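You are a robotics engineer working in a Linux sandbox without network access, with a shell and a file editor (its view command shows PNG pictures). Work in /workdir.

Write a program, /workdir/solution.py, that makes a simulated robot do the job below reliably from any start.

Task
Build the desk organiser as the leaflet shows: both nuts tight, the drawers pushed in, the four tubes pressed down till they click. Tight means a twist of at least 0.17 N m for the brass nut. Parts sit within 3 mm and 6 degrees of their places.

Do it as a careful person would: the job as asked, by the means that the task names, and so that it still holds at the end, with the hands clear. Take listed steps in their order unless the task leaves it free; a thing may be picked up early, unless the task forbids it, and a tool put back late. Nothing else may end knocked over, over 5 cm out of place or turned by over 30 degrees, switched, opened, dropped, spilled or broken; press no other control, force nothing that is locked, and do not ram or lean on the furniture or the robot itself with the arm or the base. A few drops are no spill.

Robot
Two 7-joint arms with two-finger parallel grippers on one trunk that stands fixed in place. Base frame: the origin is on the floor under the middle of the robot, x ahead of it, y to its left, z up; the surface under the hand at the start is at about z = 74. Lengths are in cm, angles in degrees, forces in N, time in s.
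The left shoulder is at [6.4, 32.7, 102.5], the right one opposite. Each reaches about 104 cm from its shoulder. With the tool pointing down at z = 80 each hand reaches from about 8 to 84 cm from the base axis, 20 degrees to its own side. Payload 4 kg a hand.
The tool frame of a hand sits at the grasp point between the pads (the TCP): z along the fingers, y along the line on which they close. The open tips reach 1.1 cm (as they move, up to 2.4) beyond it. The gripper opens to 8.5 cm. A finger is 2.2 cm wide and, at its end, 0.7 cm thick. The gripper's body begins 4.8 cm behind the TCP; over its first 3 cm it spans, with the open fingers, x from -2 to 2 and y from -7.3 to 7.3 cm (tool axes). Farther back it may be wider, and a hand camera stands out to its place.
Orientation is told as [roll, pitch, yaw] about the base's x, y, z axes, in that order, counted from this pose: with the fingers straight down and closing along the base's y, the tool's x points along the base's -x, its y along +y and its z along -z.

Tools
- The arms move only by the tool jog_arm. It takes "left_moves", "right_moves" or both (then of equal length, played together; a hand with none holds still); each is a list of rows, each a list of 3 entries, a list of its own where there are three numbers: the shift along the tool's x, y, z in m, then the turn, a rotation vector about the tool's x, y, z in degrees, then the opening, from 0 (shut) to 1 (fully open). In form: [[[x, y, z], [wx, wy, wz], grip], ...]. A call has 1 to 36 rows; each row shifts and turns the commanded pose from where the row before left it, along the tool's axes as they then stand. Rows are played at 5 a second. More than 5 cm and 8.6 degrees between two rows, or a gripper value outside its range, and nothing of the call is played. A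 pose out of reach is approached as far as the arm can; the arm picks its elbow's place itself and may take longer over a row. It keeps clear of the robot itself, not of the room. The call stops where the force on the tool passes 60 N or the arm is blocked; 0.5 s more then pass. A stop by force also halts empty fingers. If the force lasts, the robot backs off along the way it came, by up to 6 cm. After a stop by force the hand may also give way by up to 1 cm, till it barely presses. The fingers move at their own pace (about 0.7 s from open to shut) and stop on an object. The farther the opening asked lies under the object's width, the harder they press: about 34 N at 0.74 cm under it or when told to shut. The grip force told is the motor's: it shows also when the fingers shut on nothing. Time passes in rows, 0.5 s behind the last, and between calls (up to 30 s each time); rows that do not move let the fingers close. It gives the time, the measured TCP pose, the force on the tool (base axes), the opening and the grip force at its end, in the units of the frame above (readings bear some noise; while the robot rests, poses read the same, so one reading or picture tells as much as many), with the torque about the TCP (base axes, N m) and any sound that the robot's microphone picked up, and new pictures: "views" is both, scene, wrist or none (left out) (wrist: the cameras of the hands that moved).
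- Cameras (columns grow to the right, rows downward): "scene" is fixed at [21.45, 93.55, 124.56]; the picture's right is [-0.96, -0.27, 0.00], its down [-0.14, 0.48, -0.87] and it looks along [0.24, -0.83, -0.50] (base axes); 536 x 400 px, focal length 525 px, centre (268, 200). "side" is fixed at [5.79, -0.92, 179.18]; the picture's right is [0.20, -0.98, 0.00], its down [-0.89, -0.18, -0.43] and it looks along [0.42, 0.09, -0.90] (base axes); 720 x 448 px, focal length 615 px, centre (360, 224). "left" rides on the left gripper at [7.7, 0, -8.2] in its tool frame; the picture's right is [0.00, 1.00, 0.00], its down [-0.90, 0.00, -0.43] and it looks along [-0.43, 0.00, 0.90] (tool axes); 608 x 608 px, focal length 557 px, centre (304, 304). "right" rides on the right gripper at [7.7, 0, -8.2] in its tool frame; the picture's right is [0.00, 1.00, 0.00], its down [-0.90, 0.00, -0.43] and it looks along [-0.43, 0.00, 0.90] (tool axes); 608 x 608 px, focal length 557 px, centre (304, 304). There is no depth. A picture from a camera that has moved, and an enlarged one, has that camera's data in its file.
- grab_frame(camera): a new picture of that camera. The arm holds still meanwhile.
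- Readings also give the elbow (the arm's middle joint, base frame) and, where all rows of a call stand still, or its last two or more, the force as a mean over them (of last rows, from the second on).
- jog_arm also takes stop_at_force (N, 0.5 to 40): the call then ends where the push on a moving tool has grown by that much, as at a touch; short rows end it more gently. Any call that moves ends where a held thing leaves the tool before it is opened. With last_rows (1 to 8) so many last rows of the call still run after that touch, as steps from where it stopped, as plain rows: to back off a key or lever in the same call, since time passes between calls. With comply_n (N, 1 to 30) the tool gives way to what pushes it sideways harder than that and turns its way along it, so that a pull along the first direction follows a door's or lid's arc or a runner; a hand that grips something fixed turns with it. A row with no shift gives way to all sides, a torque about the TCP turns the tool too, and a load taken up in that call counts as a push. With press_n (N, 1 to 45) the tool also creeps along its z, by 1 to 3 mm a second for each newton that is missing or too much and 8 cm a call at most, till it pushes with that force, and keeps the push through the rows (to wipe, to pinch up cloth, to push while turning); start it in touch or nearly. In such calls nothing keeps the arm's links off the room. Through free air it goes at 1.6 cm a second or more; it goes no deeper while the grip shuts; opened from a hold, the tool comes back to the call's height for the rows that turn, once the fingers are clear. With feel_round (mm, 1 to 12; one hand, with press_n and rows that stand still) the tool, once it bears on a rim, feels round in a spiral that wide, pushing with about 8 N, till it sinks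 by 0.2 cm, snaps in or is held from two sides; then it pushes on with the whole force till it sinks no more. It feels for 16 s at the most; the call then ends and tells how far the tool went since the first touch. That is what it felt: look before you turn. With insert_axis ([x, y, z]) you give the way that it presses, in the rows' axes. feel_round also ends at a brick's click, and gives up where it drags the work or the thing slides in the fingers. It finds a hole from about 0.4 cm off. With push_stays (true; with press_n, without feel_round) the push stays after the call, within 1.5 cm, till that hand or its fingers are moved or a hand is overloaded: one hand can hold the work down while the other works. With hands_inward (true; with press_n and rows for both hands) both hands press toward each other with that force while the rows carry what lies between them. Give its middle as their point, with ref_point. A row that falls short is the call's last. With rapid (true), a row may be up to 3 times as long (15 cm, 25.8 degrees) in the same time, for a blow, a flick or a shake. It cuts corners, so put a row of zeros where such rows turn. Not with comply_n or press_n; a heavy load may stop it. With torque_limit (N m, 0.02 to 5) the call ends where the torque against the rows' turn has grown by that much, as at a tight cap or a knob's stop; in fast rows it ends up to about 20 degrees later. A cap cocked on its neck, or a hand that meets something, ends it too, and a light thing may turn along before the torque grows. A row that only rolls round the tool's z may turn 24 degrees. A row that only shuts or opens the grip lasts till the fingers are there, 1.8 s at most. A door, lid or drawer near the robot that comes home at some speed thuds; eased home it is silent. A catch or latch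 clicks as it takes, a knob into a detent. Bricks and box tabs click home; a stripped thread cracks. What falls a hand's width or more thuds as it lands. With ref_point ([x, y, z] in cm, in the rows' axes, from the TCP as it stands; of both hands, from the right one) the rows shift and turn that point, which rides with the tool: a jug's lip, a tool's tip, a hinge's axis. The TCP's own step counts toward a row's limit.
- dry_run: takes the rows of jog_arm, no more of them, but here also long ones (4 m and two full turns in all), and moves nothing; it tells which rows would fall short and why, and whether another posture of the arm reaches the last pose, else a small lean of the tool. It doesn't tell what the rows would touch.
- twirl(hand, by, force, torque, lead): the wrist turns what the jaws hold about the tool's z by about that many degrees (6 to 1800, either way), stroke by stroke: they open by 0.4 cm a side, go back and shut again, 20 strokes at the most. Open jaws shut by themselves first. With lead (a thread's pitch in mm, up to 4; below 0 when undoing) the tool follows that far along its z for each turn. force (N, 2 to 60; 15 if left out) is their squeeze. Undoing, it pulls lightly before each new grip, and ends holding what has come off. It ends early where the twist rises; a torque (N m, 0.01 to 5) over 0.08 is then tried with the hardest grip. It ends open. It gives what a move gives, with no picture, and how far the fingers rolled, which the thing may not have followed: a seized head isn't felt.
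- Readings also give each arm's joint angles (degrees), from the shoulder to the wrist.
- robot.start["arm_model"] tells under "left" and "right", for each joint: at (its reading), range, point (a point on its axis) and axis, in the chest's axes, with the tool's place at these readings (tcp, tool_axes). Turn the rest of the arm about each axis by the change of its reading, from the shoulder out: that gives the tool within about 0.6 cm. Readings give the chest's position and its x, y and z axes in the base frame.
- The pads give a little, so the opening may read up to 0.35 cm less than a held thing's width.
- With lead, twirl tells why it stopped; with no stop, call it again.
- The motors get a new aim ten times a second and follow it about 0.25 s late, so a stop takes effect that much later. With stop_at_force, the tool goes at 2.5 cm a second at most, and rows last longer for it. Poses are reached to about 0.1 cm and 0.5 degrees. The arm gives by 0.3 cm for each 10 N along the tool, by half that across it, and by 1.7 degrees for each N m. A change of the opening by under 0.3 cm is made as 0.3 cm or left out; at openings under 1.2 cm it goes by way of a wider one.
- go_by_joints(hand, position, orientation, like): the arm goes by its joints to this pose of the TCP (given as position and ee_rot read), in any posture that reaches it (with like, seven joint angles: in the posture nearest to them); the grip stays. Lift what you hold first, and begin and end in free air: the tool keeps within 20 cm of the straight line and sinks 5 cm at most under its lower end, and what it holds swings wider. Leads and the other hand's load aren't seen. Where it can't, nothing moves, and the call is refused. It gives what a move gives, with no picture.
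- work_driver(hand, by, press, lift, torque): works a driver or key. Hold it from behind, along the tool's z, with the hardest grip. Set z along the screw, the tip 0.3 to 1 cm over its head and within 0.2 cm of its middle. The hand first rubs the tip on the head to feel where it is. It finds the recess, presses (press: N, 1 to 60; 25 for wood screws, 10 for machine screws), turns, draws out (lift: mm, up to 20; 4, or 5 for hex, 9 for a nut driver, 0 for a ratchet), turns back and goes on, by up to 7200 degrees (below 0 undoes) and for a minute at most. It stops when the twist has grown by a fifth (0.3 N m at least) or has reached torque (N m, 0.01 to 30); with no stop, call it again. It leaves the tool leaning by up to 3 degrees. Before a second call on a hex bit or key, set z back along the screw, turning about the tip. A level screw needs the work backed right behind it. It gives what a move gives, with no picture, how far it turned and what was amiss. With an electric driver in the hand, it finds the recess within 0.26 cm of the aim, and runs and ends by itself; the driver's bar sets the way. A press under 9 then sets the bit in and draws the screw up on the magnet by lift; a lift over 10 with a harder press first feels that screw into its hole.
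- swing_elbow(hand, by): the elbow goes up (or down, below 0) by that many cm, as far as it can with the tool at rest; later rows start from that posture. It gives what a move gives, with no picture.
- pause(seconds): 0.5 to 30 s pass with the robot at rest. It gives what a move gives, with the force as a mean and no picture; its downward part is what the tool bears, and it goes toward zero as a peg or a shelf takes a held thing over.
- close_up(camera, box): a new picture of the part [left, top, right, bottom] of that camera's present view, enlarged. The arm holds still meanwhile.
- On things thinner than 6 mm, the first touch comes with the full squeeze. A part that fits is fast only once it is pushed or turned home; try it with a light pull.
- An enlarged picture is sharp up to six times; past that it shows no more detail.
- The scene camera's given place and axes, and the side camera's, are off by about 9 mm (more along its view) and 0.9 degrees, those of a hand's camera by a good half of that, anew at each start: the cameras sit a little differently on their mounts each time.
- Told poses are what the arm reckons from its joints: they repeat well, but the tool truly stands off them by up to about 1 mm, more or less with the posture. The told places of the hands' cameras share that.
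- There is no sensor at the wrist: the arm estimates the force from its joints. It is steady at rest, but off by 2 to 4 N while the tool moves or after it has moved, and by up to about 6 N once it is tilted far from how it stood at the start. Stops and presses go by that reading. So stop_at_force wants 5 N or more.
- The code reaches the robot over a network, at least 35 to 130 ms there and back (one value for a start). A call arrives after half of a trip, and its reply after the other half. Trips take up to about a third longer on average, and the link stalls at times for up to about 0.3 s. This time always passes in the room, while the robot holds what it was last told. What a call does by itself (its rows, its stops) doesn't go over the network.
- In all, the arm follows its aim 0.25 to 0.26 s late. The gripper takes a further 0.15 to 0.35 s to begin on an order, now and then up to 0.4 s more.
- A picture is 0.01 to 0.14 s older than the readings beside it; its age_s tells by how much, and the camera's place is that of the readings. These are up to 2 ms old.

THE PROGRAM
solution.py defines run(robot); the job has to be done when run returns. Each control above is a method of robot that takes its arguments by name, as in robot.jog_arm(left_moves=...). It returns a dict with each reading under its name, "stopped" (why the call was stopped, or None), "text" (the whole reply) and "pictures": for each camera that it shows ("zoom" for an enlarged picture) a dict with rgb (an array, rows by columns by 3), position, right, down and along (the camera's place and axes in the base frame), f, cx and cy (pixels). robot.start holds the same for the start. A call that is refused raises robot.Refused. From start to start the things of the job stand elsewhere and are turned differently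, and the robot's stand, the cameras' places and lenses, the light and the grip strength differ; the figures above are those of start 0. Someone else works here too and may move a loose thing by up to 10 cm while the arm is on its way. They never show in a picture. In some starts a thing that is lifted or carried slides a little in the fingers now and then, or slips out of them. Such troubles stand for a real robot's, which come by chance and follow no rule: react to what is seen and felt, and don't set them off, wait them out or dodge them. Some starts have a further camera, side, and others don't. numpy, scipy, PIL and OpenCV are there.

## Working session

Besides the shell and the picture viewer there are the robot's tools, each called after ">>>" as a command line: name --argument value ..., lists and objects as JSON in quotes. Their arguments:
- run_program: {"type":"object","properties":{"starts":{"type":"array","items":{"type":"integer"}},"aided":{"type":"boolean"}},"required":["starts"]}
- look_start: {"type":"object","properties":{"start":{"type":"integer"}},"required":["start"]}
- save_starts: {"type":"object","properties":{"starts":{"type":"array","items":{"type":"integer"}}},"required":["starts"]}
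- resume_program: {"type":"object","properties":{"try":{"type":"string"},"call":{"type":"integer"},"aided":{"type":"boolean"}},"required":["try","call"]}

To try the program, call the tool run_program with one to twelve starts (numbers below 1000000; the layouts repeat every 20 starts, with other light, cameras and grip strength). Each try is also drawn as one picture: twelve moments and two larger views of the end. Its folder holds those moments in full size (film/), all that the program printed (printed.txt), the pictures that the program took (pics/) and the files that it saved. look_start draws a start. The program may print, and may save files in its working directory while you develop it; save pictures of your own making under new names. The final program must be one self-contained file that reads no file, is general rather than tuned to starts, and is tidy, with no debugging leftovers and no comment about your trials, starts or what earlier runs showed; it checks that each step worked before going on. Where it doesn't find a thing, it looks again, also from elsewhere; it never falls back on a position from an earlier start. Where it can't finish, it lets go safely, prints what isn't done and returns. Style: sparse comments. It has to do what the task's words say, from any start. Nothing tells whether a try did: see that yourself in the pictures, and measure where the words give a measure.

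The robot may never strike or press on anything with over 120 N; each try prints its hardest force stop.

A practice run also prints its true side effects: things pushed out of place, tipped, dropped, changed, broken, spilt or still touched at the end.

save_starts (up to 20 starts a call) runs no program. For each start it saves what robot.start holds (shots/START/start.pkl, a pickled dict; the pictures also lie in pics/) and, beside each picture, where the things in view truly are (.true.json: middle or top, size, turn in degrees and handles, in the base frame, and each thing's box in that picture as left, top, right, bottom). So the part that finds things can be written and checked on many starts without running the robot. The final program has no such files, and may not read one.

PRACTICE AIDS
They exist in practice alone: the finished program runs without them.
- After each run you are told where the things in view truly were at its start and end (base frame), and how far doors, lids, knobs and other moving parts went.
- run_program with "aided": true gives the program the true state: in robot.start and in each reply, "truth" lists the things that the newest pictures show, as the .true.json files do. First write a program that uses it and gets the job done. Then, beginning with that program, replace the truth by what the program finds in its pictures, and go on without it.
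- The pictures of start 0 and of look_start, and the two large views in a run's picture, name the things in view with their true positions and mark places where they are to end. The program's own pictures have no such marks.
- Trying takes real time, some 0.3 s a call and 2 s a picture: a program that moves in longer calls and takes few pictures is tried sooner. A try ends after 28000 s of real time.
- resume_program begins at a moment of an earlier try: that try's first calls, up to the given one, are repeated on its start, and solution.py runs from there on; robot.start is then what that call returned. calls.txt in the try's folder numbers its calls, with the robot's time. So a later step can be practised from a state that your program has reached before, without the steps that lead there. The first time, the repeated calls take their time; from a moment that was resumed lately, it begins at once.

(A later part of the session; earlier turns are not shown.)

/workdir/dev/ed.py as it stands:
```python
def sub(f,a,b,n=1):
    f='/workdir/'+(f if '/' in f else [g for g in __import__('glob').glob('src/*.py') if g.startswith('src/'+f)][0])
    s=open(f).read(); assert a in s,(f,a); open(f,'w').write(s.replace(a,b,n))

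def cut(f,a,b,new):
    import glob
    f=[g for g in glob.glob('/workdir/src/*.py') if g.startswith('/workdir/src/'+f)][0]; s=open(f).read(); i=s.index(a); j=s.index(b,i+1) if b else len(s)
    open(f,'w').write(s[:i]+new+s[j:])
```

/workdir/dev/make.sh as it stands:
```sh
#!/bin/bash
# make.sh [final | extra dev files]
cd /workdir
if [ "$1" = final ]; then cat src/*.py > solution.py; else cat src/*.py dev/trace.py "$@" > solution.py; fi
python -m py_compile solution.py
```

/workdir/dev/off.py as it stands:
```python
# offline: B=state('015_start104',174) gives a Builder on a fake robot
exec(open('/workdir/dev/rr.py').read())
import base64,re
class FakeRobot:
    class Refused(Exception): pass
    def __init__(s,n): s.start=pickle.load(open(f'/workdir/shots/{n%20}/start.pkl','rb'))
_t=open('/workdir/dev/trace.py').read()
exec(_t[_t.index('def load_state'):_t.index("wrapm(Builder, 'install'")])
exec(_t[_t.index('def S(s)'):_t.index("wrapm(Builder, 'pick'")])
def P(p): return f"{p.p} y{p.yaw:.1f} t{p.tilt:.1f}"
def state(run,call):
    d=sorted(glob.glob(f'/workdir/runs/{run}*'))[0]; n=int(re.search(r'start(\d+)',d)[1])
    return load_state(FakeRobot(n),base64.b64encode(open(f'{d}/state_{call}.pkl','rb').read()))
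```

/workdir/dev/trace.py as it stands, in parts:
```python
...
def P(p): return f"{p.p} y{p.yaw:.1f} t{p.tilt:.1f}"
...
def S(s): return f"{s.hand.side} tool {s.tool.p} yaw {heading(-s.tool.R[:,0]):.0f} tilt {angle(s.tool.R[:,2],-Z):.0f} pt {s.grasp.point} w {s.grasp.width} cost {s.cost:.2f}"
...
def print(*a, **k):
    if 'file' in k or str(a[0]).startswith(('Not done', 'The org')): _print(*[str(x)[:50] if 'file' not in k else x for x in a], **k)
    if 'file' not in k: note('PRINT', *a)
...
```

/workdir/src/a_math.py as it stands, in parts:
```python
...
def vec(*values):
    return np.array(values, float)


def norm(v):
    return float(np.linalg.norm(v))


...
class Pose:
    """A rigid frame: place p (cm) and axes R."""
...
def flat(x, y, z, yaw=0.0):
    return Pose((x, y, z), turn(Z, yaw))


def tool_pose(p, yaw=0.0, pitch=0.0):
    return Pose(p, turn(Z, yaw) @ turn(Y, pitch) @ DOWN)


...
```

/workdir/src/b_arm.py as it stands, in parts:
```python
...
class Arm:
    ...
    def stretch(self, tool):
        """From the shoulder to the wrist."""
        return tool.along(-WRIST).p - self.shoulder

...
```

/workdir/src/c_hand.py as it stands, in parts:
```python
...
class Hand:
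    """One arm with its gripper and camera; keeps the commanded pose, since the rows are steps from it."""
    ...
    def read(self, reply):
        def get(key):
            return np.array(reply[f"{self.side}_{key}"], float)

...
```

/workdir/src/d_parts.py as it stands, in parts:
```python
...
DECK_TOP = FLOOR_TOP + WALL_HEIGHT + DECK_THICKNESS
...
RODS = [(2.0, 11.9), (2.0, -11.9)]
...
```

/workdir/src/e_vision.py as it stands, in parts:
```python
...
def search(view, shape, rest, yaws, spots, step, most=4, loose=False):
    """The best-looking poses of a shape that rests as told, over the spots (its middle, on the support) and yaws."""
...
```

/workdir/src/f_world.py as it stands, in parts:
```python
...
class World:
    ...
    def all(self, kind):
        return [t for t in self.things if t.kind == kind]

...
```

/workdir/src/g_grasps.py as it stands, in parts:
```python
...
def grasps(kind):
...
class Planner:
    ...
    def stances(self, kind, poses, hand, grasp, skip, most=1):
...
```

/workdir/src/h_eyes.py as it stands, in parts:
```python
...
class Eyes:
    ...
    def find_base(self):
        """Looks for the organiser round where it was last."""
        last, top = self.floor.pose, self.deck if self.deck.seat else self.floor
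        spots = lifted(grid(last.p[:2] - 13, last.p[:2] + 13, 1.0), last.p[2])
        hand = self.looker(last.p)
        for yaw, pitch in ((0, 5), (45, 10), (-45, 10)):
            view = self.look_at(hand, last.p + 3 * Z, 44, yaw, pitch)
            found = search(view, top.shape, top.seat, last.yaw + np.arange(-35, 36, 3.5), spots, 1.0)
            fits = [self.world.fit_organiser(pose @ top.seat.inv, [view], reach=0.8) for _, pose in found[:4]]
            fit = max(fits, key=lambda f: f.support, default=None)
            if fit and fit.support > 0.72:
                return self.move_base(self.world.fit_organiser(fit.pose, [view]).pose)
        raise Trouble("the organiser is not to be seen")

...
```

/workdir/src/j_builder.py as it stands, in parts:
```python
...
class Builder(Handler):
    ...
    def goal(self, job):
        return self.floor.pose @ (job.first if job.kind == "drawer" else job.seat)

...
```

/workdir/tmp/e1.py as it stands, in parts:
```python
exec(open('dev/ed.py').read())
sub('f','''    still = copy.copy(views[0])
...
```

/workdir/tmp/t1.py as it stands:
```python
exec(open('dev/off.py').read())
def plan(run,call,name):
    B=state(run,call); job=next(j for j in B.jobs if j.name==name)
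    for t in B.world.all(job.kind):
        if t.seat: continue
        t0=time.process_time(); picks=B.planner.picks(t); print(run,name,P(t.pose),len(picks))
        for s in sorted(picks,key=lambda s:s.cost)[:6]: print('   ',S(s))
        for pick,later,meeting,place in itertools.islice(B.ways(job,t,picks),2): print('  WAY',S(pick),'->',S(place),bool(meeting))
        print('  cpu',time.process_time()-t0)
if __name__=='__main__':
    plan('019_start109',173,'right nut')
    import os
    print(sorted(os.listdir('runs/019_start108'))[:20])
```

```bash
cd /workdir && python - <<'E'
exec(open('dev/ed.py').read())
sub('h','''        last, top = self.floor.pose, self.deck if self.deck.seat else self.floor
''','''        last, top = self.floor.pose, next((t for t in self.world.all("deck") if t.seat), self.floor)
''')
E
cat > tmp/t2.py <<'E'
__name__='x'
exec(open('tmp/t1.py').read())
plan('019_start108',176,'right nut')
B=state('019_start108',176)
print(P(B.floor.pose))
for j in B.jobs:
    g=B.goal(j)
    best=sorted([s for h in B.hands for gr in grasps(j.kind) if gr.fine for s in B.planner.stances(j.kind,[g],h,gr,[t for t in B.world.things if t.seat and t.kind!='floor' and j.kind in('wall','deck')]+([j.thing] if j.thing else []),1)],key=lambda s:s.cost)[:2]
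    print(j.name,[ (S(s),round(norm(s.hand.arm.stretch(s.tool)),1)) for s in best])
E
python tmp/t2.py; for n in 2 5 8 18 19; do grep -A1 "^$n\b" tmp/summ.txt | head -2 | cut -c1-200; done
```

```text
019_start108 right nut [52.01 42.11 75.28] y0.0 t0.0 42
    left tool [52.01 42.11 77.82] yaw 0 tilt 0 pt [0.  0.  0.9] w 2.45 cost 1.64
    left tool [52.01 42.11 77.82] yaw 0 tilt 0 pt [0.  0.  0.9] w 2.45 cost 1.64
    left tool [52.01 42.11 77.82] yaw 15 tilt 0 pt [0.  0.  0.9] w 2.45 cost 1.65
    left tool [52.01 42.11 77.82] yaw 15 tilt 0 pt [0.  0.  0.9] w 2.45 cost 1.65
    left tool [52.01 42.11 77.82] yaw -15 tilt 0 pt [0.  0.  0.9] w 2.45 cost 1.65
    left tool [52.01 42.11 77.82] yaw -15 tilt 0 pt [0.  0.  0.9] w 2.45 cost 1.65
  WAY left tool [52.01 42.11 77.82] yaw 0 tilt 0 pt [0.  0.  0.9] w 2.45 cost 1.64 -> left tool [69.59  0.56 82.87] yaw 1 tilt 0 pt [0.  0.  0.9] w 2.45 cost 3.51 False
  WAY left tool [52.01 42.11 77.82] yaw 0 tilt 0 pt [0.  0.  0.9] w 2.45 cost 1.64 -> left tool [69.59  0.56 82.87] yaw 1 tilt 0 pt [0.  0.  0.9] w 2.45 cost 3.51 False
  cpu 3.0622130710000004
[67.42 12.43 73.92] y0.8 t0.0
right wall [('left tool [67.15  2.42 79.16] yaw 1 tilt 15 pt [0.  0.  2.4] w 0.6 cost 0.50', 61.8), ('left tool [67.15  2.42 79.16] yaw 1 tilt 15 pt [0.  0.  2.4] w 0.6 cost 0.50', 61.8)]
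middle wall [('left tool [67.43 12.43 79.21] yaw 1 tilt 0 pt [0.  0.  2.4] w 0.6 cost 0.00', 65.3), ('left tool [67.43 12.43 79.21] yaw 1 tilt 0 pt [0.  0.  2.4] w 0.6 cost 0.00', 65.3)]
left wall [('left tool [66.88 22.42 79.15] yaw 1 tilt 15 pt [0.  0.  2.4] w 0.6 cost 0.50', 54.3), ('left tool [66.88 22.42 79.15] yaw 1 tilt 15 pt [0.  0.  2.4] w 0.6 cost 0.50', 54.3)]
deck [('left tool [67.43 12.43 86.71] yaw 1 tilt 0 pt [0.  0.  5.6] w 0.6 cost 0.00', 66.6), ('left tool [66.99 12.43 86.65] yaw 1 tilt 15 pt [0.  0.  5.6] w 0.6 cost 0.26', 58.6)]
left nut [('left tool [69.26 24.36 82.86] yaw 1 tilt 0 pt [0.  0.  0.9] w 2.45 cost 1.69', 64.8), ('left tool [69.26 24.36 82.86] yaw 1 tilt 0 pt [0.  0.  0.9] w 2.45 cost 1.69', 64.8)]
right nut [('left tool [69.59  0.56 82.87] yaw 1 tilt 0 pt [0.  0.  0.9] w 2.45 cost 3.51', 72.4), ('left tool [69.59  0.56 82.87] yaw 1 tilt 0 pt [0.  0.  0.9] w 2.45 cost 3.51', 72.4)]
left drawer [('left tool [59.8  21.66 79.41] yaw 1 tilt 0 pt [-2.4   4.33  2.5 ] w 0.4 cost 0.00', 55.5), ('left tool [59.36 21.65 79.35] yaw 1 tilt 15 pt [-2.4   4.33  2.5 ] w 0.4 cost 0.26', 47.2)]
right drawer [('left tool [60.05  3.   79.42] yaw 1 tilt 0 pt [-2.4  -4.33  2.5 ] w 0.4 cost 0.00', 62.4), ('right tool [60.05  3.   79.42] yaw 1 tilt 0 pt [-2.4  -4.33  2.5 ] w 0.4 cost 0.03', 65.7)]
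green tube [('left tool [64.69 15.39 85.9 ] yaw -44 tilt 0 pt [0.  0.  4.2] w 2.95 cost 0.13', 63.0), ('left tool [64.69 15.39 85.9 ] yaw -44 tilt 0 pt [0.  0.  4.2] w 2.95 cost 0.13', 63.0)]
yellow tube [('left tool [64.62 20.09 85.9 ] yaw 1 tilt 0 pt [0.  0.  4.2] w 2.95 cost 0.00', 61.7), ('left tool [64.62 20.09 85.9 ] yaw 1 tilt 0 pt [0.  0.  4.2] w 2.95 cost 0.00', 61.7)]
blue tube [('left tool [70.09 15.47 88.9 ] yaw 46 tilt 0 pt [0.  0.  7.2] w 2.95 cost 0.31', 68.7), ('left tool [70.09 15.47 88.9 ] yaw 46 tilt 0 pt [0.  0.  7.2] w 2.95 cost 0.31', 68.7)]
pink tube [('left tool [70.02 20.17 88.9 ] yaw 1 tilt 0 pt [0.  0.  7.2] w 2.95 cost 0.02', 67.5), ('left tool [70.02 20.17 88.9 ] yaw 1 tilt 0 pt [0.  0.  7.2] w 2.95 cost 0.02', 67.5)]
inner cheek [('left tool [67.47  9.63 85.81] yaw 1 tilt 0 pt [0.  0.  3.4] w 0.6 cost 5.91', 67.3), ('left tool [67.47  9.63 85.81] yaw 1 tilt 0 pt [0.  0.  3.4] w 0.6 cost 5.91', 67.3)]
outer cheek [('left tool [67.5   6.83 84.21] yaw 1 tilt 0 pt [0.  0.  2.2] w 0.6 cost 0.08', 68.1), ('left tool [67.5   6.83 84.21] yaw 1 tilt 0 pt [0.  0.  2.2] w 0.6 cost 0.08', 68.1)]
divider [('left tool [67.1   4.23 87.35] yaw 1 tilt 15 pt [0.  0.  5.4] w 0.6 cost 0.26', 62.3), ('left tool [67.1   4.23 87.35] yaw 1 tilt 15 pt [0.  0.  5.4] w 0.6 cost 0.26', 62.3)]
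reel [('left tool [67.48  8.23 84.78] yaw -89 tilt 0 pt [0. 0. 0.] w 4.8 cost 0.47', 67.7), ('left tool [67.48  8.23 84.78] yaw -89 tilt 0 pt [0. 0. 0.] w 4.8 cost 0.47', 67.7)]
```

```bash
cd /workdir && cat > tmp/t3.py <<'E'
exec(open('dev/off.py').read())
for n in range(20):
    s=pickle.load(open(f'shots/{n}/start.pkl','rb'))
    th={}
    for f in glob.glob(f'shots/{n}/pics/*.true.json'):
        d=json.load(open(f)); d=d['things'] if isinstance(d,dict) else d
        for t in d: th[t['name']]=t
    t=th.get('organiser floor')
    if not t: print(n,'?'); continue
    F=flat(*t['centre'][:2],74,t['yaw']+90); F=F@Pose((0.85,0,0))
    hs=[Hand(FakeRobot(n),x) for x in('left','right')]
    out=[[round(norm(h.arm.stretch(tool_pose(F@vec(*rod,DECK_TOP+2.55)))),1) for h in hs] for rod in RODS]
    print(n,P(F),out,hs[0].arm.shoulder,hs[1].arm.shoulder)
E
python tmp/t3.py
```

```text
0 [56.45 11.   74.  ] y0.0 t0.0 [[54.2, 77.7], [63.0, 62.7]] [  6.4   32.65 102.47] [  6.19 -33.51 102.47]
1 [60.45 -0.53 74.  ] y-2.0 t0.0 [[62.2, 73.4], [73.5, 61.1]] [  5.91  33.54 102.48] [  5.83 -33.5  102.48]
2 [66.55  1.   74.  ] y0.0 t0.0 [[66.9, 78.8], [77.6, 67.6]] [  5.93  33.52 102.47] [  5.88 -33.53 102.47]
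3 [61.45  1.   74.  ] y0.0 t0.0 [[62.4, 74.8], [73.7, 62.9]] [  5.66  33.42 102.49] [  5.93 -33.53 102.49]
4 [56.15 12.34 74.  ] y-4.0 t0.0 [[54.4, 78.8], [61.4, 62.2]] [  6.51  32.79 102.47] [  6.37 -33.4  102.47]
5 [65.65  0.83 74.  ] y2.0 t0.0 [[65.6, 77.7], [77.2, 67.1]] [  6.02  33.53 102.48] [  5.86 -33.53 102.48]
6 [52.24 -8.6  74.  ] y-7.0 t0.0 [[59.5, 62.9], [72.5, 50.1]] [  5.98  33.52 102.5 ] [  5.69 -33.44 102.5 ]
7 [60.75 -2.4  74.  ] y0.0 t0.0 [[62.6, 72.3], [75.0, 61.3]] [  6.1   33.52 102.49] [  5.67 -33.42 102.49]
8 [67.25 12.41 74.  ] y1.0 t0.0 [[64.6, 86.3], [72.3, 72.9]] [  6.16  33.52 102.47] [  6.08 -33.52 102.47]
9 [46.45  1.   74.  ] y0.0 t0.0 [[48.6, 64.0], [62.5, 49.6]] [  5.98  33.53 102.49] [  5.83 -33.51 102.49]
10 [45.95 -8.79 74.  ] y1.0 t0.0 [[52.7, 56.9], [69.4, 45.8]] [  6.22  33.5  102.48] [  5.67 -33.4  102.48]
11 [44.85  1.3  74.  ] y0.0 t0.0 [[47.1, 63.2], [61.3, 48.4]] [  5.91  33.53 102.5 ] [  5.83 -33.51 102.5 ]
12 [61.55 11.   74.  ] y0.0 t0.0 [[59.9, 81.4], [68.2, 67.1]] [  5.7   33.45 102.49] [  6.07 -33.52 102.49]
13 [46.55 -9.   74.  ] y0.0 t0.0 [[53.7, 57.4], [70.1, 46.1]] [  5.93  33.53 102.46] [  5.7  -33.46 102.46]
14 [59.85 11.29 74.  ] y-1.0 t0.0 [[57.9, 80.3], [66.0, 65.3]] [  6.29  33.44 102.48] [  6.31 -33.45 102.48]
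15 [62.75  1.74 74.  ] y3.0 t0.0 [[62.7, 75.9], [74.7, 65.1]] [  5.7   33.45 102.49] [  5.75 -33.49 102.49]
16 [57.85 -4.01 74.  ] y6.0 t0.0 [[59.6, 68.1], [74.7, 59.1]] [  6.    33.53 102.49] [  5.93 -33.54 102.49]
17 [51.55 -4.   74.  ] y0.0 t0.0 [[55.3, 64.2], [69.6, 52.2]] [  5.87  33.52 102.49] [  5.81 -33.5  102.49]
18 [66.55 -4.   74.  ] y0.0 t0.0 [[68.6, 76.1], [80.6, 66.2]] [  6.    33.54 102.47] [  5.73 -33.44 102.47]
19 [65.75 11.64 74.  ] y-4.0 t0.0 [[64.8, 85.1], [70.9, 70.0]] [  5.6   33.37 102.48] [  6.32 -33.44 102.48]
```

```bash
cd /workdir && cat dev/sm.py; dev/make.sh
```

```text
# sm.py RUN [-v] [-n MAXERR]: very brief log; without -v only the jobs with something unusual
import sys,glob,re
V='-v' in sys.argv; N=int(sys.argv[sys.argv.index('-n')+1]) if '-n' in sys.argv else 4
for d in sorted(glob.glob(f'/workdir/runs/{sys.argv[1]}*')):
    jobs=[['survey:',False,[]]]; last=''; errs=0
    for l in open(d+'/log.txt'):
        j=jobs[-1]; out=j[2]
        m=re.match(r'\[(\d+) c(\d+) cpu(\d+)\] *(.*)',l)
        if not m:
            if re.match(r'\S*(Error|Trouble|Lost|Dropped)',l) or (l.startswith('  File') and ', in f' not in l): out.append(l.strip().replace('File "solution.py", ','')[:150]); j[1]=True
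            continue
        t,c,cpu,x=m.groups(); x=re.sub(r' +',' ',x).replace('[ ','[').replace(' ]',']')
        if x.startswith('END'): last+=f' END {t}s cpu{cpu}'
        elif x.startswith(('PRINT Not done','PRINT The org')): last=x[6:50]
        elif errs>=N: continue
        elif x.startswith('==='): jobs.append([f'[c{c}] {x[8:]}:',False,[]])
        elif x.startswith(('PICK','PLACE','SETDOWN')): m=re.match(r'(\w+) .*?(left|right) .*yaw (\S+) tilt (\d+).*cost (\S+)',x); out.append(f'{m[1].lower()}({m[2][0]} y{m[3]} t{m[4]} c{m[5]})' if m else x[:30])
        elif x.startswith('WIGGLE'): out.append('wig'+x.split()[1]); j[1]=True
        elif x.startswith('PASS'): out.append('PASS')
        elif x.startswith('PRINT'): out.append(f'!!c{c} {x[6:].split(": ",1)[-1]} |'); j[1]=True; errs+=1
        elif x.startswith('FIT'):
            m=re.match(r'FIT (\d+) (\w+) (\w+) .* q(\S+) s(\S+) c(\S+) n(\d+)',x)
            if m[2]=='SLID' or float(m[5])<0.7 or (float(m[6])<0.6 and m[2]!='base'):
                if not (out and out[-1].startswith('<') and len(out)>1 and out[-2].startswith('<')): out.append(f'<{m[1]} {m[2]} {m[3][:5]} s{m[5]} c{m[6]} n{m[7]}>')
                j[1]=True
        elif x.startswith('off'):
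            v=[float(a) for a in re.findall(r'-?\d+\.\d*',x)]
            if V or (abs(v[1])>0.12 or max(map(abs,v[3:]))>1.5 or ('drawer' not in x and abs(v[0])>0.16) or ('nut' not in x and abs(v[2])>0.15)): out.append('off'+x[x.index('['):]); j[1]=True
        elif 'twirl' in x[:10]: m=re.search(r"'torque': ([\d.]+).*rolled: (\S+)'",x); out.append(f"tw{m[2][:-2]}"+('T' if 'rose' in x else '')+(x[x.index('stopped'):][:80] if 'stopped' in x and 'rose to the torque' not in x else ''))
        elif 'go_by' in x[:10]: out.append('J')
        elif 'feel_round' in x: out.append('FEEL'+''.join(re.findall(r'touch: (\[.*?\])',x))); j[1]=True
        elif 'heard' in x: h=re.findall(r"heard: ([^']*)",x)[0]; out.append(h.upper()); j[1]|=h!='snap'
        elif "['" in x and 'FORCE' not in x: out.append(x[x.index("['"):][:100]); j[1]=True
        elif x.startswith('REFUSED'): out.append('REF')
    print('#',d.split('/')[-1],last)
    for n,u,o in jobs:
        if u or V: print('  ',n,' '.join(o))
```

>>> run_program --starts '[128,129,131,114,115,116,118,119]'

```text
start 128: the program ran to its end; ended at 607 s after 220 calls; force stops 0; side effects: none; picture: runs/020_start128/film.png
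truly, at the start (base frame, cm): organiser floor middle [66.4, 12.4, 77.6], turned -89.0 degrees; handled deck middle [50.0, 11.0, 77.9], turned -90.0 degrees; side wall middle [69.1, 47.6, 77.4], turned -90.0 degrees; side wall middle [69.1, 43.1, 77.4], turned -90.0 degrees; side wall middle [69.1, 38.6, 77.4], turned -90.0 degrees; little drawer middle [54.6, -10.8, 77.2], turned -94.0 degrees; little drawer middle [51.0, -26.2, 77.2], turned -115.0 degrees; forked cheek middle [57.6, 47.6, 77.1], turned -90.0 degrees; forked cheek middle [57.6, 43.1, 77.1], turned -90.0 degrees; tape reel middle [56.6, 34.1, 76.9], turned -90.0 degrees; note divider middle [69.1, 32.1, 78.6], turned -90.0 degrees; brass nut middle [59.5, 39.0, 76.0], turned -140.0 degrees; brass nut middle [52.0, 42.0, 76.0], turned 60.0 degrees; pencil tube middle [68.7, -20.6, 79.4], turned 86.0 degrees; pencil tube middle [69.4, -9.5, 79.4], turned 86.0 degrees; pencil tube middle [69.0, -15.1, 77.9], turned 86.0 degrees
truly, at the end (base frame, cm): organiser floor middle [66.5, 12.5, 77.6], turned -89.0 degrees; handled deck middle [67.3, 12.5, 83.4], turned -89.0 degrees; side wall middle [67.1, 22.5, 77.4], turned -89.0 degrees; side wall middle [67.3, 12.5, 77.4], turned -89.0 degrees; side wall middle [67.5, 2.5, 77.4], turned -89.0 degrees; little drawer middle [54.6, -10.8, 77.2], turned -94.0 degrees; little drawer middle [51.0, -26.2, 77.2], turned -115.0 degrees; forked cheek middle [57.6, 47.6, 77.1], turned -90.0 degrees; forked cheek middle [57.6, 43.1, 77.1], turned -90.0 degrees; tape reel middle [56.6, 34.1, 76.9], turned -90.0 degrees; note divider middle [69.1, 32.1, 78.6], turned -90.0 degrees; brass nut middle [69.1, 24.4, 81.2], turned -83.0 degrees; brass nut middle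 [52.0, 42.0, 76.0], turned 60.0 degrees; pencil tube middle [68.7, -20.6, 79.4], turned 86.0 degrees; pencil tube middle [69.4, -9.5, 79.4], turned 86.0 degrees; pencil tube middle [69.0, -15.1, 77.9], turned 86.0 degrees
Not done: right nut, left drawer, right drawer, gr

start 129: the program ran to its end; ended at 1447 s after 597 calls; force stops 0; side effects: none; picture: runs/020_start129/film.png
truly, at the start (base frame, cm): organiser floor middle [45.6, 1.0, 77.6], turned -90.0 degrees; handled deck middle [31.5, 1.0, 77.9], turned -89.0 degrees; side wall middle [46.9, 37.4, 77.4], turned -89.0 degrees; side wall middle [47.1, 32.9, 77.4], turned -89.0 degrees; side wall middle [47.2, 28.4, 77.4], turned -89.0 degrees; little drawer middle [35.1, -20.9, 77.2], turned -89.0 degrees; little drawer middle [39.8, -33.2, 77.2], turned 85.0 degrees; forked cheek middle [35.5, 37.1, 77.1], turned -89.0 degrees; forked cheek middle [35.6, 32.6, 77.1], turned -89.0 degrees; tape reel middle [34.8, 23.5, 76.9], turned -89.0 degrees; note divider middle [47.3, 21.9, 78.6], turned -89.0 degrees; brass nut middle [32.7, 28.2, 76.0], turned 103.0 degrees; brass nut middle [28.7, 34.7, 76.0], turned -115.0 degrees; pencil tube middle [50.0, -29.5, 79.4], turned 91.0 degrees; pencil tube middle [49.8, -18.3, 79.4], turned 91.0 degrees; pencil tube middle [34.3, -43.6, 75.5], turned 126.0 degrees
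truly, at the end (base frame, cm): organiser floor middle [45.7, 1.0, 77.6], turned -90.0 degrees; handled deck middle [46.6, 1.0, 83.4], turned -90.0 degrees; side wall middle [46.6, 11.0, 77.4], turned -90.0 degrees; side wall middle [46.6, 1.0, 77.4], turned -90.0 degrees; side wall middle [46.6, -9.0, 77.4], turned -90.0 degrees; little drawer middle [45.4, 6.0, 77.2], turned -90.0 degrees; little drawer middle [45.4, -4.0, 77.2], turned -90.0 degrees; forked cheek middle [46.6, -4.6, 82.2], turned -90.0 degrees; forked cheek middle [46.6, -1.8, 82.2], turned -90.0 degrees; tape reel middle [46.6, -3.2, 83.5], turned -90.0 degrees; note divider middle [46.6, -7.2, 83.7], turned -90.0 degrees; brass nut middle [48.6, 12.9, 81.1], turned 50.0 degrees; brass nut middle [48.5, -10.9, 81.1], turned -69.0 degrees; pencil tube middle [49.2, 8.7, 84.5], turned 61.0 degrees; pencil tube middle [49.3, 4.0, 84.5], turned 121.0 degrees; pencil tube middle [43.8, 8.7, 83.0], turned 30.0 degrees
The organiser is built.

start 131: the program ran to its end; ended at 1471 s after 623 calls; force stops 0; side effects: none; picture: runs/020_start131/film.png
truly, at the start (base frame, cm): organiser floor middle [44.0, 1.3, 77.6], turned -89.0 degrees; handled deck middle [29.9, 1.9, 77.9], turned -88.0 degrees; side wall middle [47.5, 38.1, 77.4], turned -97.0 degrees; side wall middle [47.0, 33.6, 77.4], turned -97.0 degrees; side wall middle [46.5, 29.1, 77.4], turned -97.0 degrees; little drawer middle [34.3, -21.4, 77.2], turned -90.0 degrees; little drawer middle [31.8, -34.0, 77.2], turned -134.0 degrees; forked cheek middle [36.1, 39.4, 77.1], turned -97.0 degrees; forked cheek middle [35.6, 34.9, 77.1], turned -97.0 degrees; tape reel middle [33.6, 26.1, 76.9], turned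 -97.0 degrees; note divider middle [45.8, 22.7, 78.6], turned -97.0 degrees; brass nut middle [30.7, 35.6, 76.0], turned -10.0 degrees; brass nut middle [30.0, 31.2, 76.0], turned 1.0 degrees; pencil tube middle [49.0, -30.3, 79.4], turned 90.0 degrees; pencil tube middle [49.0, -19.1, 79.4], turned 90.0 degrees; pencil tube middle [43.3, -42.6, 75.5], turned -167.0 degrees
truly, at the end (base frame, cm): organiser floor middle [44.0, 1.2, 77.6], turned -90.0 degrees; handled deck middle [44.9, 1.2, 83.4], turned -90.0 degrees; side wall middle [44.8, 11.2, 77.4], turned -90.0 degrees; side wall middle [44.9, 1.2, 77.4], turned -90.0 degrees; side wall middle [44.9, -8.8, 77.4], turned -90.0 degrees; little drawer middle [43.7, 6.1, 77.2], turned -90.0 degrees; little drawer middle [43.7, -3.7, 77.2], turned -90.0 degrees; forked cheek middle [44.9, -4.4, 82.2], turned -90.0 degrees; forked cheek middle [44.9, -1.6, 82.2], turned -90.0 degrees; tape reel middle [44.9, -3.0, 83.5], turned -90.0 degrees; note divider middle [44.9, -7.0, 83.7], turned -90.0 degrees; brass nut middle [46.9, -10.7, 81.1], turned 42.0 degrees; brass nut middle [46.8, 13.1, 81.1], turned -46.0 degrees; pencil tube middle [47.5, 8.9, 84.5], turned 60.0 degrees; pencil tube middle [47.5, 4.2, 84.5], turned 129.0 degrees; pencil tube middle [42.1, 8.9, 83.0], turned 43.0 degrees
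The organiser is built.

start 114: the program ran to its end; ended at 1270 s after 555 calls; force stops 0; side effects: none; picture: runs/020_start114/film.png
truly, at the start (base frame, cm): organiser floor middle [59.0, 11.4, 77.6], turned -91.0 degrees; handled deck middle [45.0, 11.0, 77.9], turned -90.0 degrees; side wall middle [62.1, 47.3, 77.4], turned -89.0 degrees; side wall middle [62.1, 42.8, 77.4], turned -89.0 degrees; side wall middle [62.1, 38.3, 77.4], turned -89.0 degrees; little drawer middle [46.5, -10.4, 77.2], turned 164.0 degrees; little drawer middle [46.2, -28.0, 77.2], turned -65.0 degrees; forked cheek middle [50.6, 47.2, 77.1], turned -89.0 degrees; forked cheek middle [50.6, 42.7, 77.1], turned -89.0 degrees; tape reel middle [49.7, 33.7, 76.9], turned -89.0 degrees; note divider middle [62.2, 31.8, 78.6], turned -89.0 degrees; brass nut middle [52.8, 39.0, 76.0], turned -29.0 degrees; brass nut middle [43.3, 51.5, 75.2], turned -6.0 degrees; pencil tube middle [64.1, -19.8, 79.4], turned 91.0 degrees; pencil tube middle [63.9, -8.6, 79.4], turned 91.0 degrees; pencil tube middle [64.0, -14.2, 77.9], turned 91.0 degrees
truly, at the end (base frame, cm): organiser floor middle [59.0, 11.4, 77.6], turned -91.0 degrees; handled deck middle [59.9, 11.3, 83.4], turned -91.0 degrees; side wall middle [60.1, 21.3, 77.4], turned -91.0 degrees; side wall middle [59.9, 11.3, 77.4], turned -91.0 degrees; side wall middle [59.6, 1.4, 77.4], turned -91.0 degrees; little drawer middle [58.9, 16.3, 77.2], turned -91.0 degrees; little drawer middle [58.6, 6.4, 77.2], turned -91.0 degrees; forked cheek middle [59.7, 5.7, 82.2], turned -92.0 degrees; forked cheek middle [59.8, 8.5, 82.2], turned -91.0 degrees; tape reel middle [59.7, 7.2, 83.5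], turned -92.0 degrees; note divider middle [59.7, 3.1, 83.7], turned -92.0 degrees; brass nut middle [62.2, 23.2, 81.1], turned -50.0 degrees; brass nut middle [61.6, -0.6, 81.1], turned 133.0 degrees; pencil tube middle [62.7, 19.0, 84.5], turned 89.0 degrees; pencil tube middle [62.6, 14.3, 84.5], turned 120.0 degrees; pencil tube middle [57.3, 19.1, 83.0], turned 104.0 degrees
The organiser is built.

start 115: the program ran to its end; ended at 1397 s after 600 calls; force stops 0; side effects: none; picture: runs/020_start115/film.png
truly, at the start (base frame, cm): organiser floor middle [61.9, 1.7, 77.6], turned -87.0 degrees; handled deck middle [45.0, 1.0, 77.9], turned -90.0 degrees; side wall middle [63.4, 38.2, 77.4], turned -95.0 degrees; side wall middle [63.0, 33.7, 77.4], turned -95.0 degrees; side wall middle [62.7, 29.2, 77.4], turned -95.0 degrees; little drawer middle [44.2, -24.1, 77.2], turned -44.0 degrees; little drawer middle [49.2, -39.3, 77.2], turned -76.0 degrees; forked cheek middle [51.9, 39.1, 77.1], turned -95.0 degrees; forked cheek middle [51.6, 34.7, 77.1], turned -95.0 degrees; tape reel middle [49.8, 25.8, 76.9], turned -95.0 degrees; note divider middle [62.1, 22.7, 78.6], turned -95.0 degrees; brass nut middle [46.6, 36.5, 76.0], turned 171.0 degrees; brass nut middle [43.9, 32.8, 76.0], turned 85.0 degrees; pencil tube middle [65.6, -29.0, 79.4], turned 100.0 degrees; pencil tube middle [63.8, -17.9, 79.4], turned 100.0 degrees; pencil tube middle [58.7, -41.4, 75.5], turned -81.0 degrees
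truly, at the end (base frame, cm): organiser floor middle [62.0, 1.7, 77.6], turned -88.0 degrees; handled deck middle [62.8, 1.8, 83.4], turned -88.0 degrees; side wall middle [62.5, 11.7, 77.4], turned -88.0 degrees; side wall middle [62.8, 1.8, 77.4], turned -88.0 degrees; side wall middle [63.2, -8.2, 77.4], turned -88.0 degrees; little drawer middle [61.5, 6.8, 77.2], turned -88.0 degrees; little drawer middle [61.9, -3.3, 77.2], turned -88.0 degrees; forked cheek middle [63.1, -3.8, 82.2], turned -88.0 degrees; forked cheek middle [63.0, -1.0, 82.2], turned -88.0 degrees; tape reel middle [63.1, -2.4, 83.5], turned -88.0 degrees; note divider middle [63.1, -6.4, 83.7], turned -88.0 degrees; brass nut middle [65.3, -10.0, 81.1], turned -138.0 degrees; brass nut middle [64.4, 13.7, 81.1], turned 37.0 degrees; pencil tube middle [65.2, 9.6, 84.5], turned 147.0 degrees; pencil tube middle [65.4, 4.9, 84.5], turned 132.0 degrees; pencil tube middle [59.8, 9.4, 83.0], turned 17.0 degrees
The organiser is built.

start 116: the program ran to its end; ended at 1231 s after 524 calls; force stops 0; side effects: none; picture: runs/020_start116/film.png
truly, at the start (base frame, cm): organiser floor middle [57.0, -4.1, 77.6], turned -84.0 degrees; handled deck middle [41.1, -3.7, 77.9], turned -92.0 degrees; side wall middle [55.9, 32.9, 77.4], turned -88.0 degrees; side wall middle [56.1, 28.4, 77.4], turned -88.0 degrees; side wall middle [56.2, 23.9, 77.4], turned -88.0 degrees; little drawer middle [40.8, -28.7, 77.2], turned -170.0 degrees; little drawer middle [50.7, -40.5, 77.2], turned 178.0 degrees; forked cheek middle [44.4, 32.5, 77.1], turned -88.0 degrees; forked cheek middle [44.6, 28.0, 77.1], turned -88.0 degrees; tape reel middle [43.9, 19.0, 76.9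], turned -88.0 degrees; note divider middle [56.4, 17.4, 78.6], turned -88.0 degrees; brass nut middle [39.1, 30.7, 76.0], turned -58.0 degrees; brass nut middle [37.2, 25.3, 76.0], turned 92.0 degrees; pencil tube middle [61.5, -35.5, 79.4], turned 94.0 degrees; pencil tube middle [60.6, -24.4, 79.4], turned 94.0 degrees; pencil tube middle [61.0, -29.9, 77.9], turned 94.0 degrees
truly, at the end (base frame, cm): organiser floor middle [57.0, -4.1, 77.6], turned -85.0 degrees; handled deck middle [57.9, -4.0, 83.4], turned -85.0 degrees; side wall middle [57.0, 5.9, 77.4], turned -85.0 degrees; side wall middle [57.9, -4.0, 77.4], turned -85.0 degrees; side wall middle [58.8, -14.0, 77.4], turned -85.0 degrees; little drawer middle [56.3, 0.9, 77.2], turned -85.0 degrees; little drawer middle [57.2, -9.1, 77.2], turned -85.0 degrees; forked cheek middle [58.5, -9.6, 82.2], turned -85.0 degrees; forked cheek middle [58.2, -6.8, 82.2], turned -85.0 degrees; tape reel middle [58.3, -8.2, 83.5], turned -85.0 degrees; note divider middle [58.7, -12.1, 83.7], turned -85.0 degrees; brass nut middle [61.0, -15.7, 81.1], turned 2.0 degrees; brass nut middle [58.8, 8.0, 81.1], turned 60.0 degrees; pencil tube middle [59.9, 3.9, 84.5], turned 70.0 degrees; pencil tube middle [60.3, -0.8, 84.5], turned 130.0 degrees; pencil tube middle [54.5, 3.4, 83.0], turned 100.0 degrees
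The organiser is built.

start 118: the program ran to its end; ended at 1244 s after 516 calls; force stops 0; side effects: none; picture: runs/020_start118/film.png
truly, at the start (base frame, cm): organiser floor middle [65.7, -4.0, 77.6], turned -90.0 degrees; handled deck middle [50.0, -4.0, 77.9], turned -90.0 degrees; side wall middle [66.7, 31.7, 77.4], turned -93.0 degrees; side wall middle [66.5, 27.2, 77.4], turned -93.0 degrees; side wall middle [66.3, 22.7, 77.4], turned -93.0 degrees; little drawer middle [52.1, -27.7, 77.2], turned 174.0 degrees; little drawer middle [55.0, -39.3, 77.2], turned -89.0 degrees; forked cheek middle [55.2, 32.3, 77.1], turned -93.0 degrees; forked cheek middle [55.0, 27.8, 77.1], turned -93.0 degrees; tape reel middle [53.5, 18.9, 76.9], turned -93.0 degrees; note divider middle [65.9, 16.2, 78.6], turned -93.0 degrees; brass nut middle [48.6, 34.0, 76.0], turned -69.0 degrees; brass nut middle [47.4, 25.7, 76.0], turned 87.0 degrees; pencil tube middle [69.6, -35.7, 79.4], turned 91.0 degrees; pencil tube middle [69.4, -24.5, 79.4], turned 91.0 degrees; pencil tube middle [61.9, -49.2, 75.5], turned -5.0 degrees
truly, at the end (base frame, cm): organiser floor middle [65.8, -4.0, 77.6], turned -90.0 degrees; handled deck middle [66.7, -4.0, 83.4], turned -90.0 degrees; side wall middle [66.7, 6.0, 77.4], turned -90.0 degrees; side wall middle [66.6, -4.0, 77.4], turned -90.0 degrees; side wall middle [66.6, -14.0, 77.4], turned -90.0 degrees; little drawer middle [65.9, 1.0, 77.2], turned 90.0 degrees; little drawer middle [65.5, -9.0, 77.2], turned -90.0 degrees; forked cheek middle [55.2, 32.3, 77.1], turned -93.0 degrees; forked cheek middle [55.0, 27.8, 77.1], turned -93.0 degrees; tape reel middle [53.5, 18.8, 76.9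], turned -93.0 degrees; note divider middle [65.9, 15.2, 78.6], turned -93.0 degrees; brass nut middle [68.6, -15.9, 81.1], turned -19.0 degrees; brass nut middle [68.7, 7.9, 81.1], turned 47.0 degrees; pencil tube middle [69.6, -35.7, 79.4], turned 91.0 degrees; pencil tube middle [69.3, -1.0, 84.6], turned 121.0 degrees; pencil tube middle [64.0, 3.7, 83.0], turned 136.0 degrees
Not done: blue tube, pink tube, inner cheek, outer

start 119: the program ran to its end; ended at 1282 s after 561 calls; force stops 0; side effects: none; picture: runs/020_start119/film.png
truly, at the start (base frame, cm): organiser floor middle [64.9, 11.7, 77.6], turned -94.0 degrees; handled deck middle [50.0, 11.0, 77.9], turned -90.0 degrees; side wall middle [67.7, 47.6, 77.4], turned -93.0 degrees; side wall middle [67.5, 43.1, 77.4], turned -93.0 degrees; side wall middle [67.2, 38.6, 77.4], turned -93.0 degrees; little drawer middle [54.5, -11.5, 77.2], turned -89.0 degrees; little drawer middle [49.2, -27.2, 77.2], turned -87.0 degrees; forked cheek middle [56.3, 48.3, 77.1], turned -93.0 degrees; forked cheek middle [56.0, 43.8, 77.1], turned -93.0 degrees; tape reel middle [54.4, 34.9, 76.9], turned -93.0 degrees; note divider middle [66.8, 32.1, 78.6], turned -93.0 degrees; brass nut middle [53.7, 40.4, 76.0], turned -83.0 degrees; brass nut middle [48.3, 41.8, 76.0], turned 87.0 degrees; pencil tube middle [69.4, -20.0, 79.4], turned 91.0 degrees; pencil tube middle [69.2, -8.8, 79.4], turned 91.0 degrees; pencil tube middle [59.5, -33.4, 75.5], turned 147.0 degrees
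truly, at the end (base frame, cm): organiser floor middle [64.8, 11.7, 77.6], turned -95.0 degrees; handled deck middle [65.7, 11.5, 83.4], turned -95.0 degrees; side wall middle [66.5, 21.5, 77.4], turned -95.0 degrees; side wall middle [65.7, 11.6, 77.4], turned -95.0 degrees; side wall middle [64.8, 1.6, 77.4], turned -95.0 degrees; little drawer middle [65.0, 16.6, 77.2], turned -95.0 degrees; little drawer middle [64.1, 6.7, 77.2], turned -95.0 degrees; forked cheek middle [65.2, 5.9, 82.2], turned -95.0 degrees; forked cheek middle [65.4, 8.8, 82.2], turned -95.0 degrees; tape reel middle [65.3, 7.4, 83.5], turned -95.0 degrees; note divider middle [65.0, 3.4, 83.7], turned -94.0 degrees; brass nut middle [68.7, 23.3, 81.1], turned -165.0 degrees; brass nut middle [66.7, -0.4, 81.1], turned 128.0 degrees; pencil tube middle [69.0, 19.0, 84.5], turned 71.0 degrees; pencil tube middle [68.6, 14.3, 84.5], turned 147.0 degrees; pencil tube middle [63.6, 19.4, 83.0], turned 25.0 degrees
The organiser is built.
```

```bash
cd /workdir && python - <<'E'
p='dev/sm.py'; s=open(p).read()
s=s.replace("""            if m[2]=='SLID' or""","""            if m[3]=='nut' and m[2]=='refit' and float(re.search(r' t(\\S+) q',x)[1])>150 and float(m[5])<0.7: continue
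            if m[2]=='SLID' or""")
open(p,'w').write(s)
E
python dev/sm.py 020 | grep -v "survey: [J ]*\['" | cut -c1-700
```

```text
# 020_start114 The organiser is built. END 1270s cpu127
   [c86] middle wall: pick(l y1 t0 c0.00) <24 refit wall s0.67 c0.93 n467> place(l y-1 t0 c0.00)
   [c104] left wall: pick(l y0 t15 c0.27) <31 refit wall s0.69 c0.96 n541> place(l y-1 t15 c0.50)
   [c179] right nut: pick(l y-96 t40 c4.60) <59 refit nut s0.67 c0.96 n275> setdown(l y-30 t50 c5.33) pick(l y-0 t0 c1.11) place(l y-1 t0 c1.70) tw360 tw720 tw696 tw335T tw393T tw2T tw11T
   [c350] green tube: pick(r y-45 t0 c0.13) J place(r y-46 t0 c1.51) <113 SLID green s0.95 c0.88 n123> <116 SLID green s0.90 c0.91 n93> wig0.15 wig0.25 wig0.35 SNAP
   [c431] pink tube: pick(l y-45 t15 c1.67) !!c436 the pink lies otherwise than it seemed | pick(l y-45 t15 c1.55) place(l y-46 t15 c0.43) <136 SLID pink s0.83 c0.94 n143> J <139 SLID pink s0.81 c0.86 n85> SNAP
# 020_start115 The organiser is built. END 1397s cpu121
   [c120] deck: pick(l y0 t0 c0.00) !!c126 the deck lies otherwise than it seemed | pick(l y0 t0 c0.00) place(l y3 t0 c0.00) wig0.15 wig0.25 wig0.35
   [c297] left drawer: pick(r y46 t0 c0.14) place(r y2 t0 c0.11) J <95 base organ s0.64 c0.86 n313> <96 base organ s0.62 c0.84 n319>
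   [c484] pink tube: pick(r y15 t15 c0.28) place(r y62 t15 c0.63) <145 base organ s0.49 c0.79 n70> <147 base organ s0.50 c0.83 n94> SNAP
   [c572] reel: pick(l y84 t0 c0.40) place(l y92 t0 c2.05) <174 base organ s0.38 c0.93 n447> <175 base organ s0.35 c0.94 n487>
# 020_start116 The organiser is built. END 1231s cpu102
   [c146] left nut: pick(l y0 t0 c2.24) J place(l y6 t0 c1.70) tw360 <49 base organ s0.45 c0.93 n307> <50 base organ s0.43 c0.94 n322> tw720 tw696
   [c492] reel: pick(l y-88 t0 c0.44) <148 refit reel s0.95 c0.59 n130> <149 refit reel s0.94 c0.56 n258> place(l y-85 t0 c1.93) REF J J
# 020_start118 Not done: blue tube, pink tube, inner cheek, END 1244s cpu114
   [c61] right wall: pick(l y-3 t15 c1.20) place(l y0 t15 c1.62) <19 SLID wall s0.91 c0.87 n199>
   [c87] middle wall: pick(l y-3 t0 c0.00) place(l y-0 t0 c1.41) <27 SLID wall s0.83 c0.85 n152> <30 held wall s0.65 c0.93 n250>
   [c161] left nut: pick(l y0 t0 c1.80) J <47 refit nut s0.64 c0.87 n303> place(l y0 t0 c1.87) tw360 tw720 tw696
   [c292] left drawer: pick(r y-96 t0 c0.50) place(r y0 t0 c0.05) THUD !!c306 the drawer slipped out of the fingers | pick(r y102 t0 c0.54) <88 refit drawe s0.86 c0.53 n423> <89 refit drawe s0.86 c0.50 n738> place(r y0 t0 c0.05) <90 held drawe s0.88 c0.41 n272> <92 held drawe s0.84 c0.38 n226> off[-0.11 -0.33 0.] [-0. 0. -2.55] <103 fit drawe s0.60 c0.04 n94> off[-0.13 -0.15 0.] [-0. -0. -0.16]
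   [c473] blue tube: pick(r y15 t15 c0.28) place(r y45 t15 c0.39) !!c497 no hand reaches the blue tube | !!c500 no hand reaches the blue tube | !!c502 no hand reaches the blue tube |
# 020_start119 The organiser is built. END 1282s cpu105
   survey: REF J J ['[65.79 11.59 74.01] y-4.0 t0.0', '[50.03 10.98 74.01] y0.0 t0.0'] 4 ['[65.76 11.63 74.02] y-4.0 t0.0', '[50.01 11. 74.02] y0.1 t0.0'] 4 J J
   [c182] right nut: pick(l y0 t0 c1.90) place(l y-4 t0 c2.23) tw360 <61 base organ s0.55 c0.89 n299> <62 base organ s0.65 c0.87 n276> J tw720 J tw696 tw324T tw409T tw17T J tw153T
# 020_start128 Not done: right nut, left drawer, right draw END 607s cpu383
   [c61] right wall: pick(l y0 t15 c1.07) place(l y1 t15 c0.50) <19 SLID wall s0.88 c0.92 n196>
   [c87] middle wall: pick(l y0 t0 c0.00) place(l y1 t0 c0.00) <27 SLID wall s0.91 c0.93 n155> <30 SLID wall s0.78 c0.94 n257> wig0.15
   [c132] deck: pick(l y-0 t0 c0.00) <39 refit deck s0.09 c0.60 n526> <40 refit deck s0.09 c0.60 n526> !!c136 the deck lies otherwise than it seemed | pick(l y1 t0 c0.00) place(l y1 t0 c0.00)
   [c201] right nut: !!c201 no way to hold the right nut was found |
   [c201] right nut: !!c201 no way to hold the right nut was found |
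   [c218] right nut: !!c218 no way to hold the right nut was found |
# 020_start129 The organiser is built. END 1447s cpu128
   [c103] left wall: pick(l y1 t15 c0.44) place(l y0 t15 c0.50) wig0.15
   [c123] deck: pick(l y1 t0 c0.00) <35 refit deck s0.05 c0.45 n543> <36 refit deck s0.05 c0.45 n543> !!c127 the deck lies otherwise than it seemed | pick(r y-2 t0 c0.00) place(r y0 t0 c0.01) J
   [c159] left nut: pick(r y60 t0 c2.65) J place(r y15 t0 c1.84) ['stopped in row 5 (right hand): the held thing left the tool; the commanded pose is now the measure !!c175 the nut slipped out of the fingers | pick(r y-0 t4 c3.35) place(r y0 t0 c1.82) tw360 tw720 tw696
   [c376] green tube: pick(r y-45 t0 c0.13) place(r y-45 t0 c0.17) wig0.15 SNAP
# 020_start131 The organiser is built. END 1471s cpu138
   [c102] left wall: pick(l y-6 t15 c0.34) place(l y1 t15 c0.50) wig0.15
   [c122] deck: pick(l y2 t0 c0.00) place(l y1 t0 c0.00) ['stopped in row 6 (left hand): the held thing left the tool; the commanded pose is now the measured !!c134 the deck slipped out of the fingers | pick(l y2 t7 c0.05) place(l y1 t0 c0.00)
   [c297] left drawer: pick(l y0 t0 c0.17) <83 refit drawe s0.13 c0.15 n358> <84 refit drawe s0.13 c0.15 n358> !!c312 the drawer is not where it was | pick(r y-1 t0 c0.00) place(r y0 t0 c0.10) <88 SLID drawe s0.95 c0.93 n271> off[-4.64 -0.14 0.] [-0.05 0.3 0.1]
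   [c565] divider: pick(l y-6 t0 c0.00) place(l y0 t0 c1.07) <157 SLID divid s0.99 c0.94 n75> J
```

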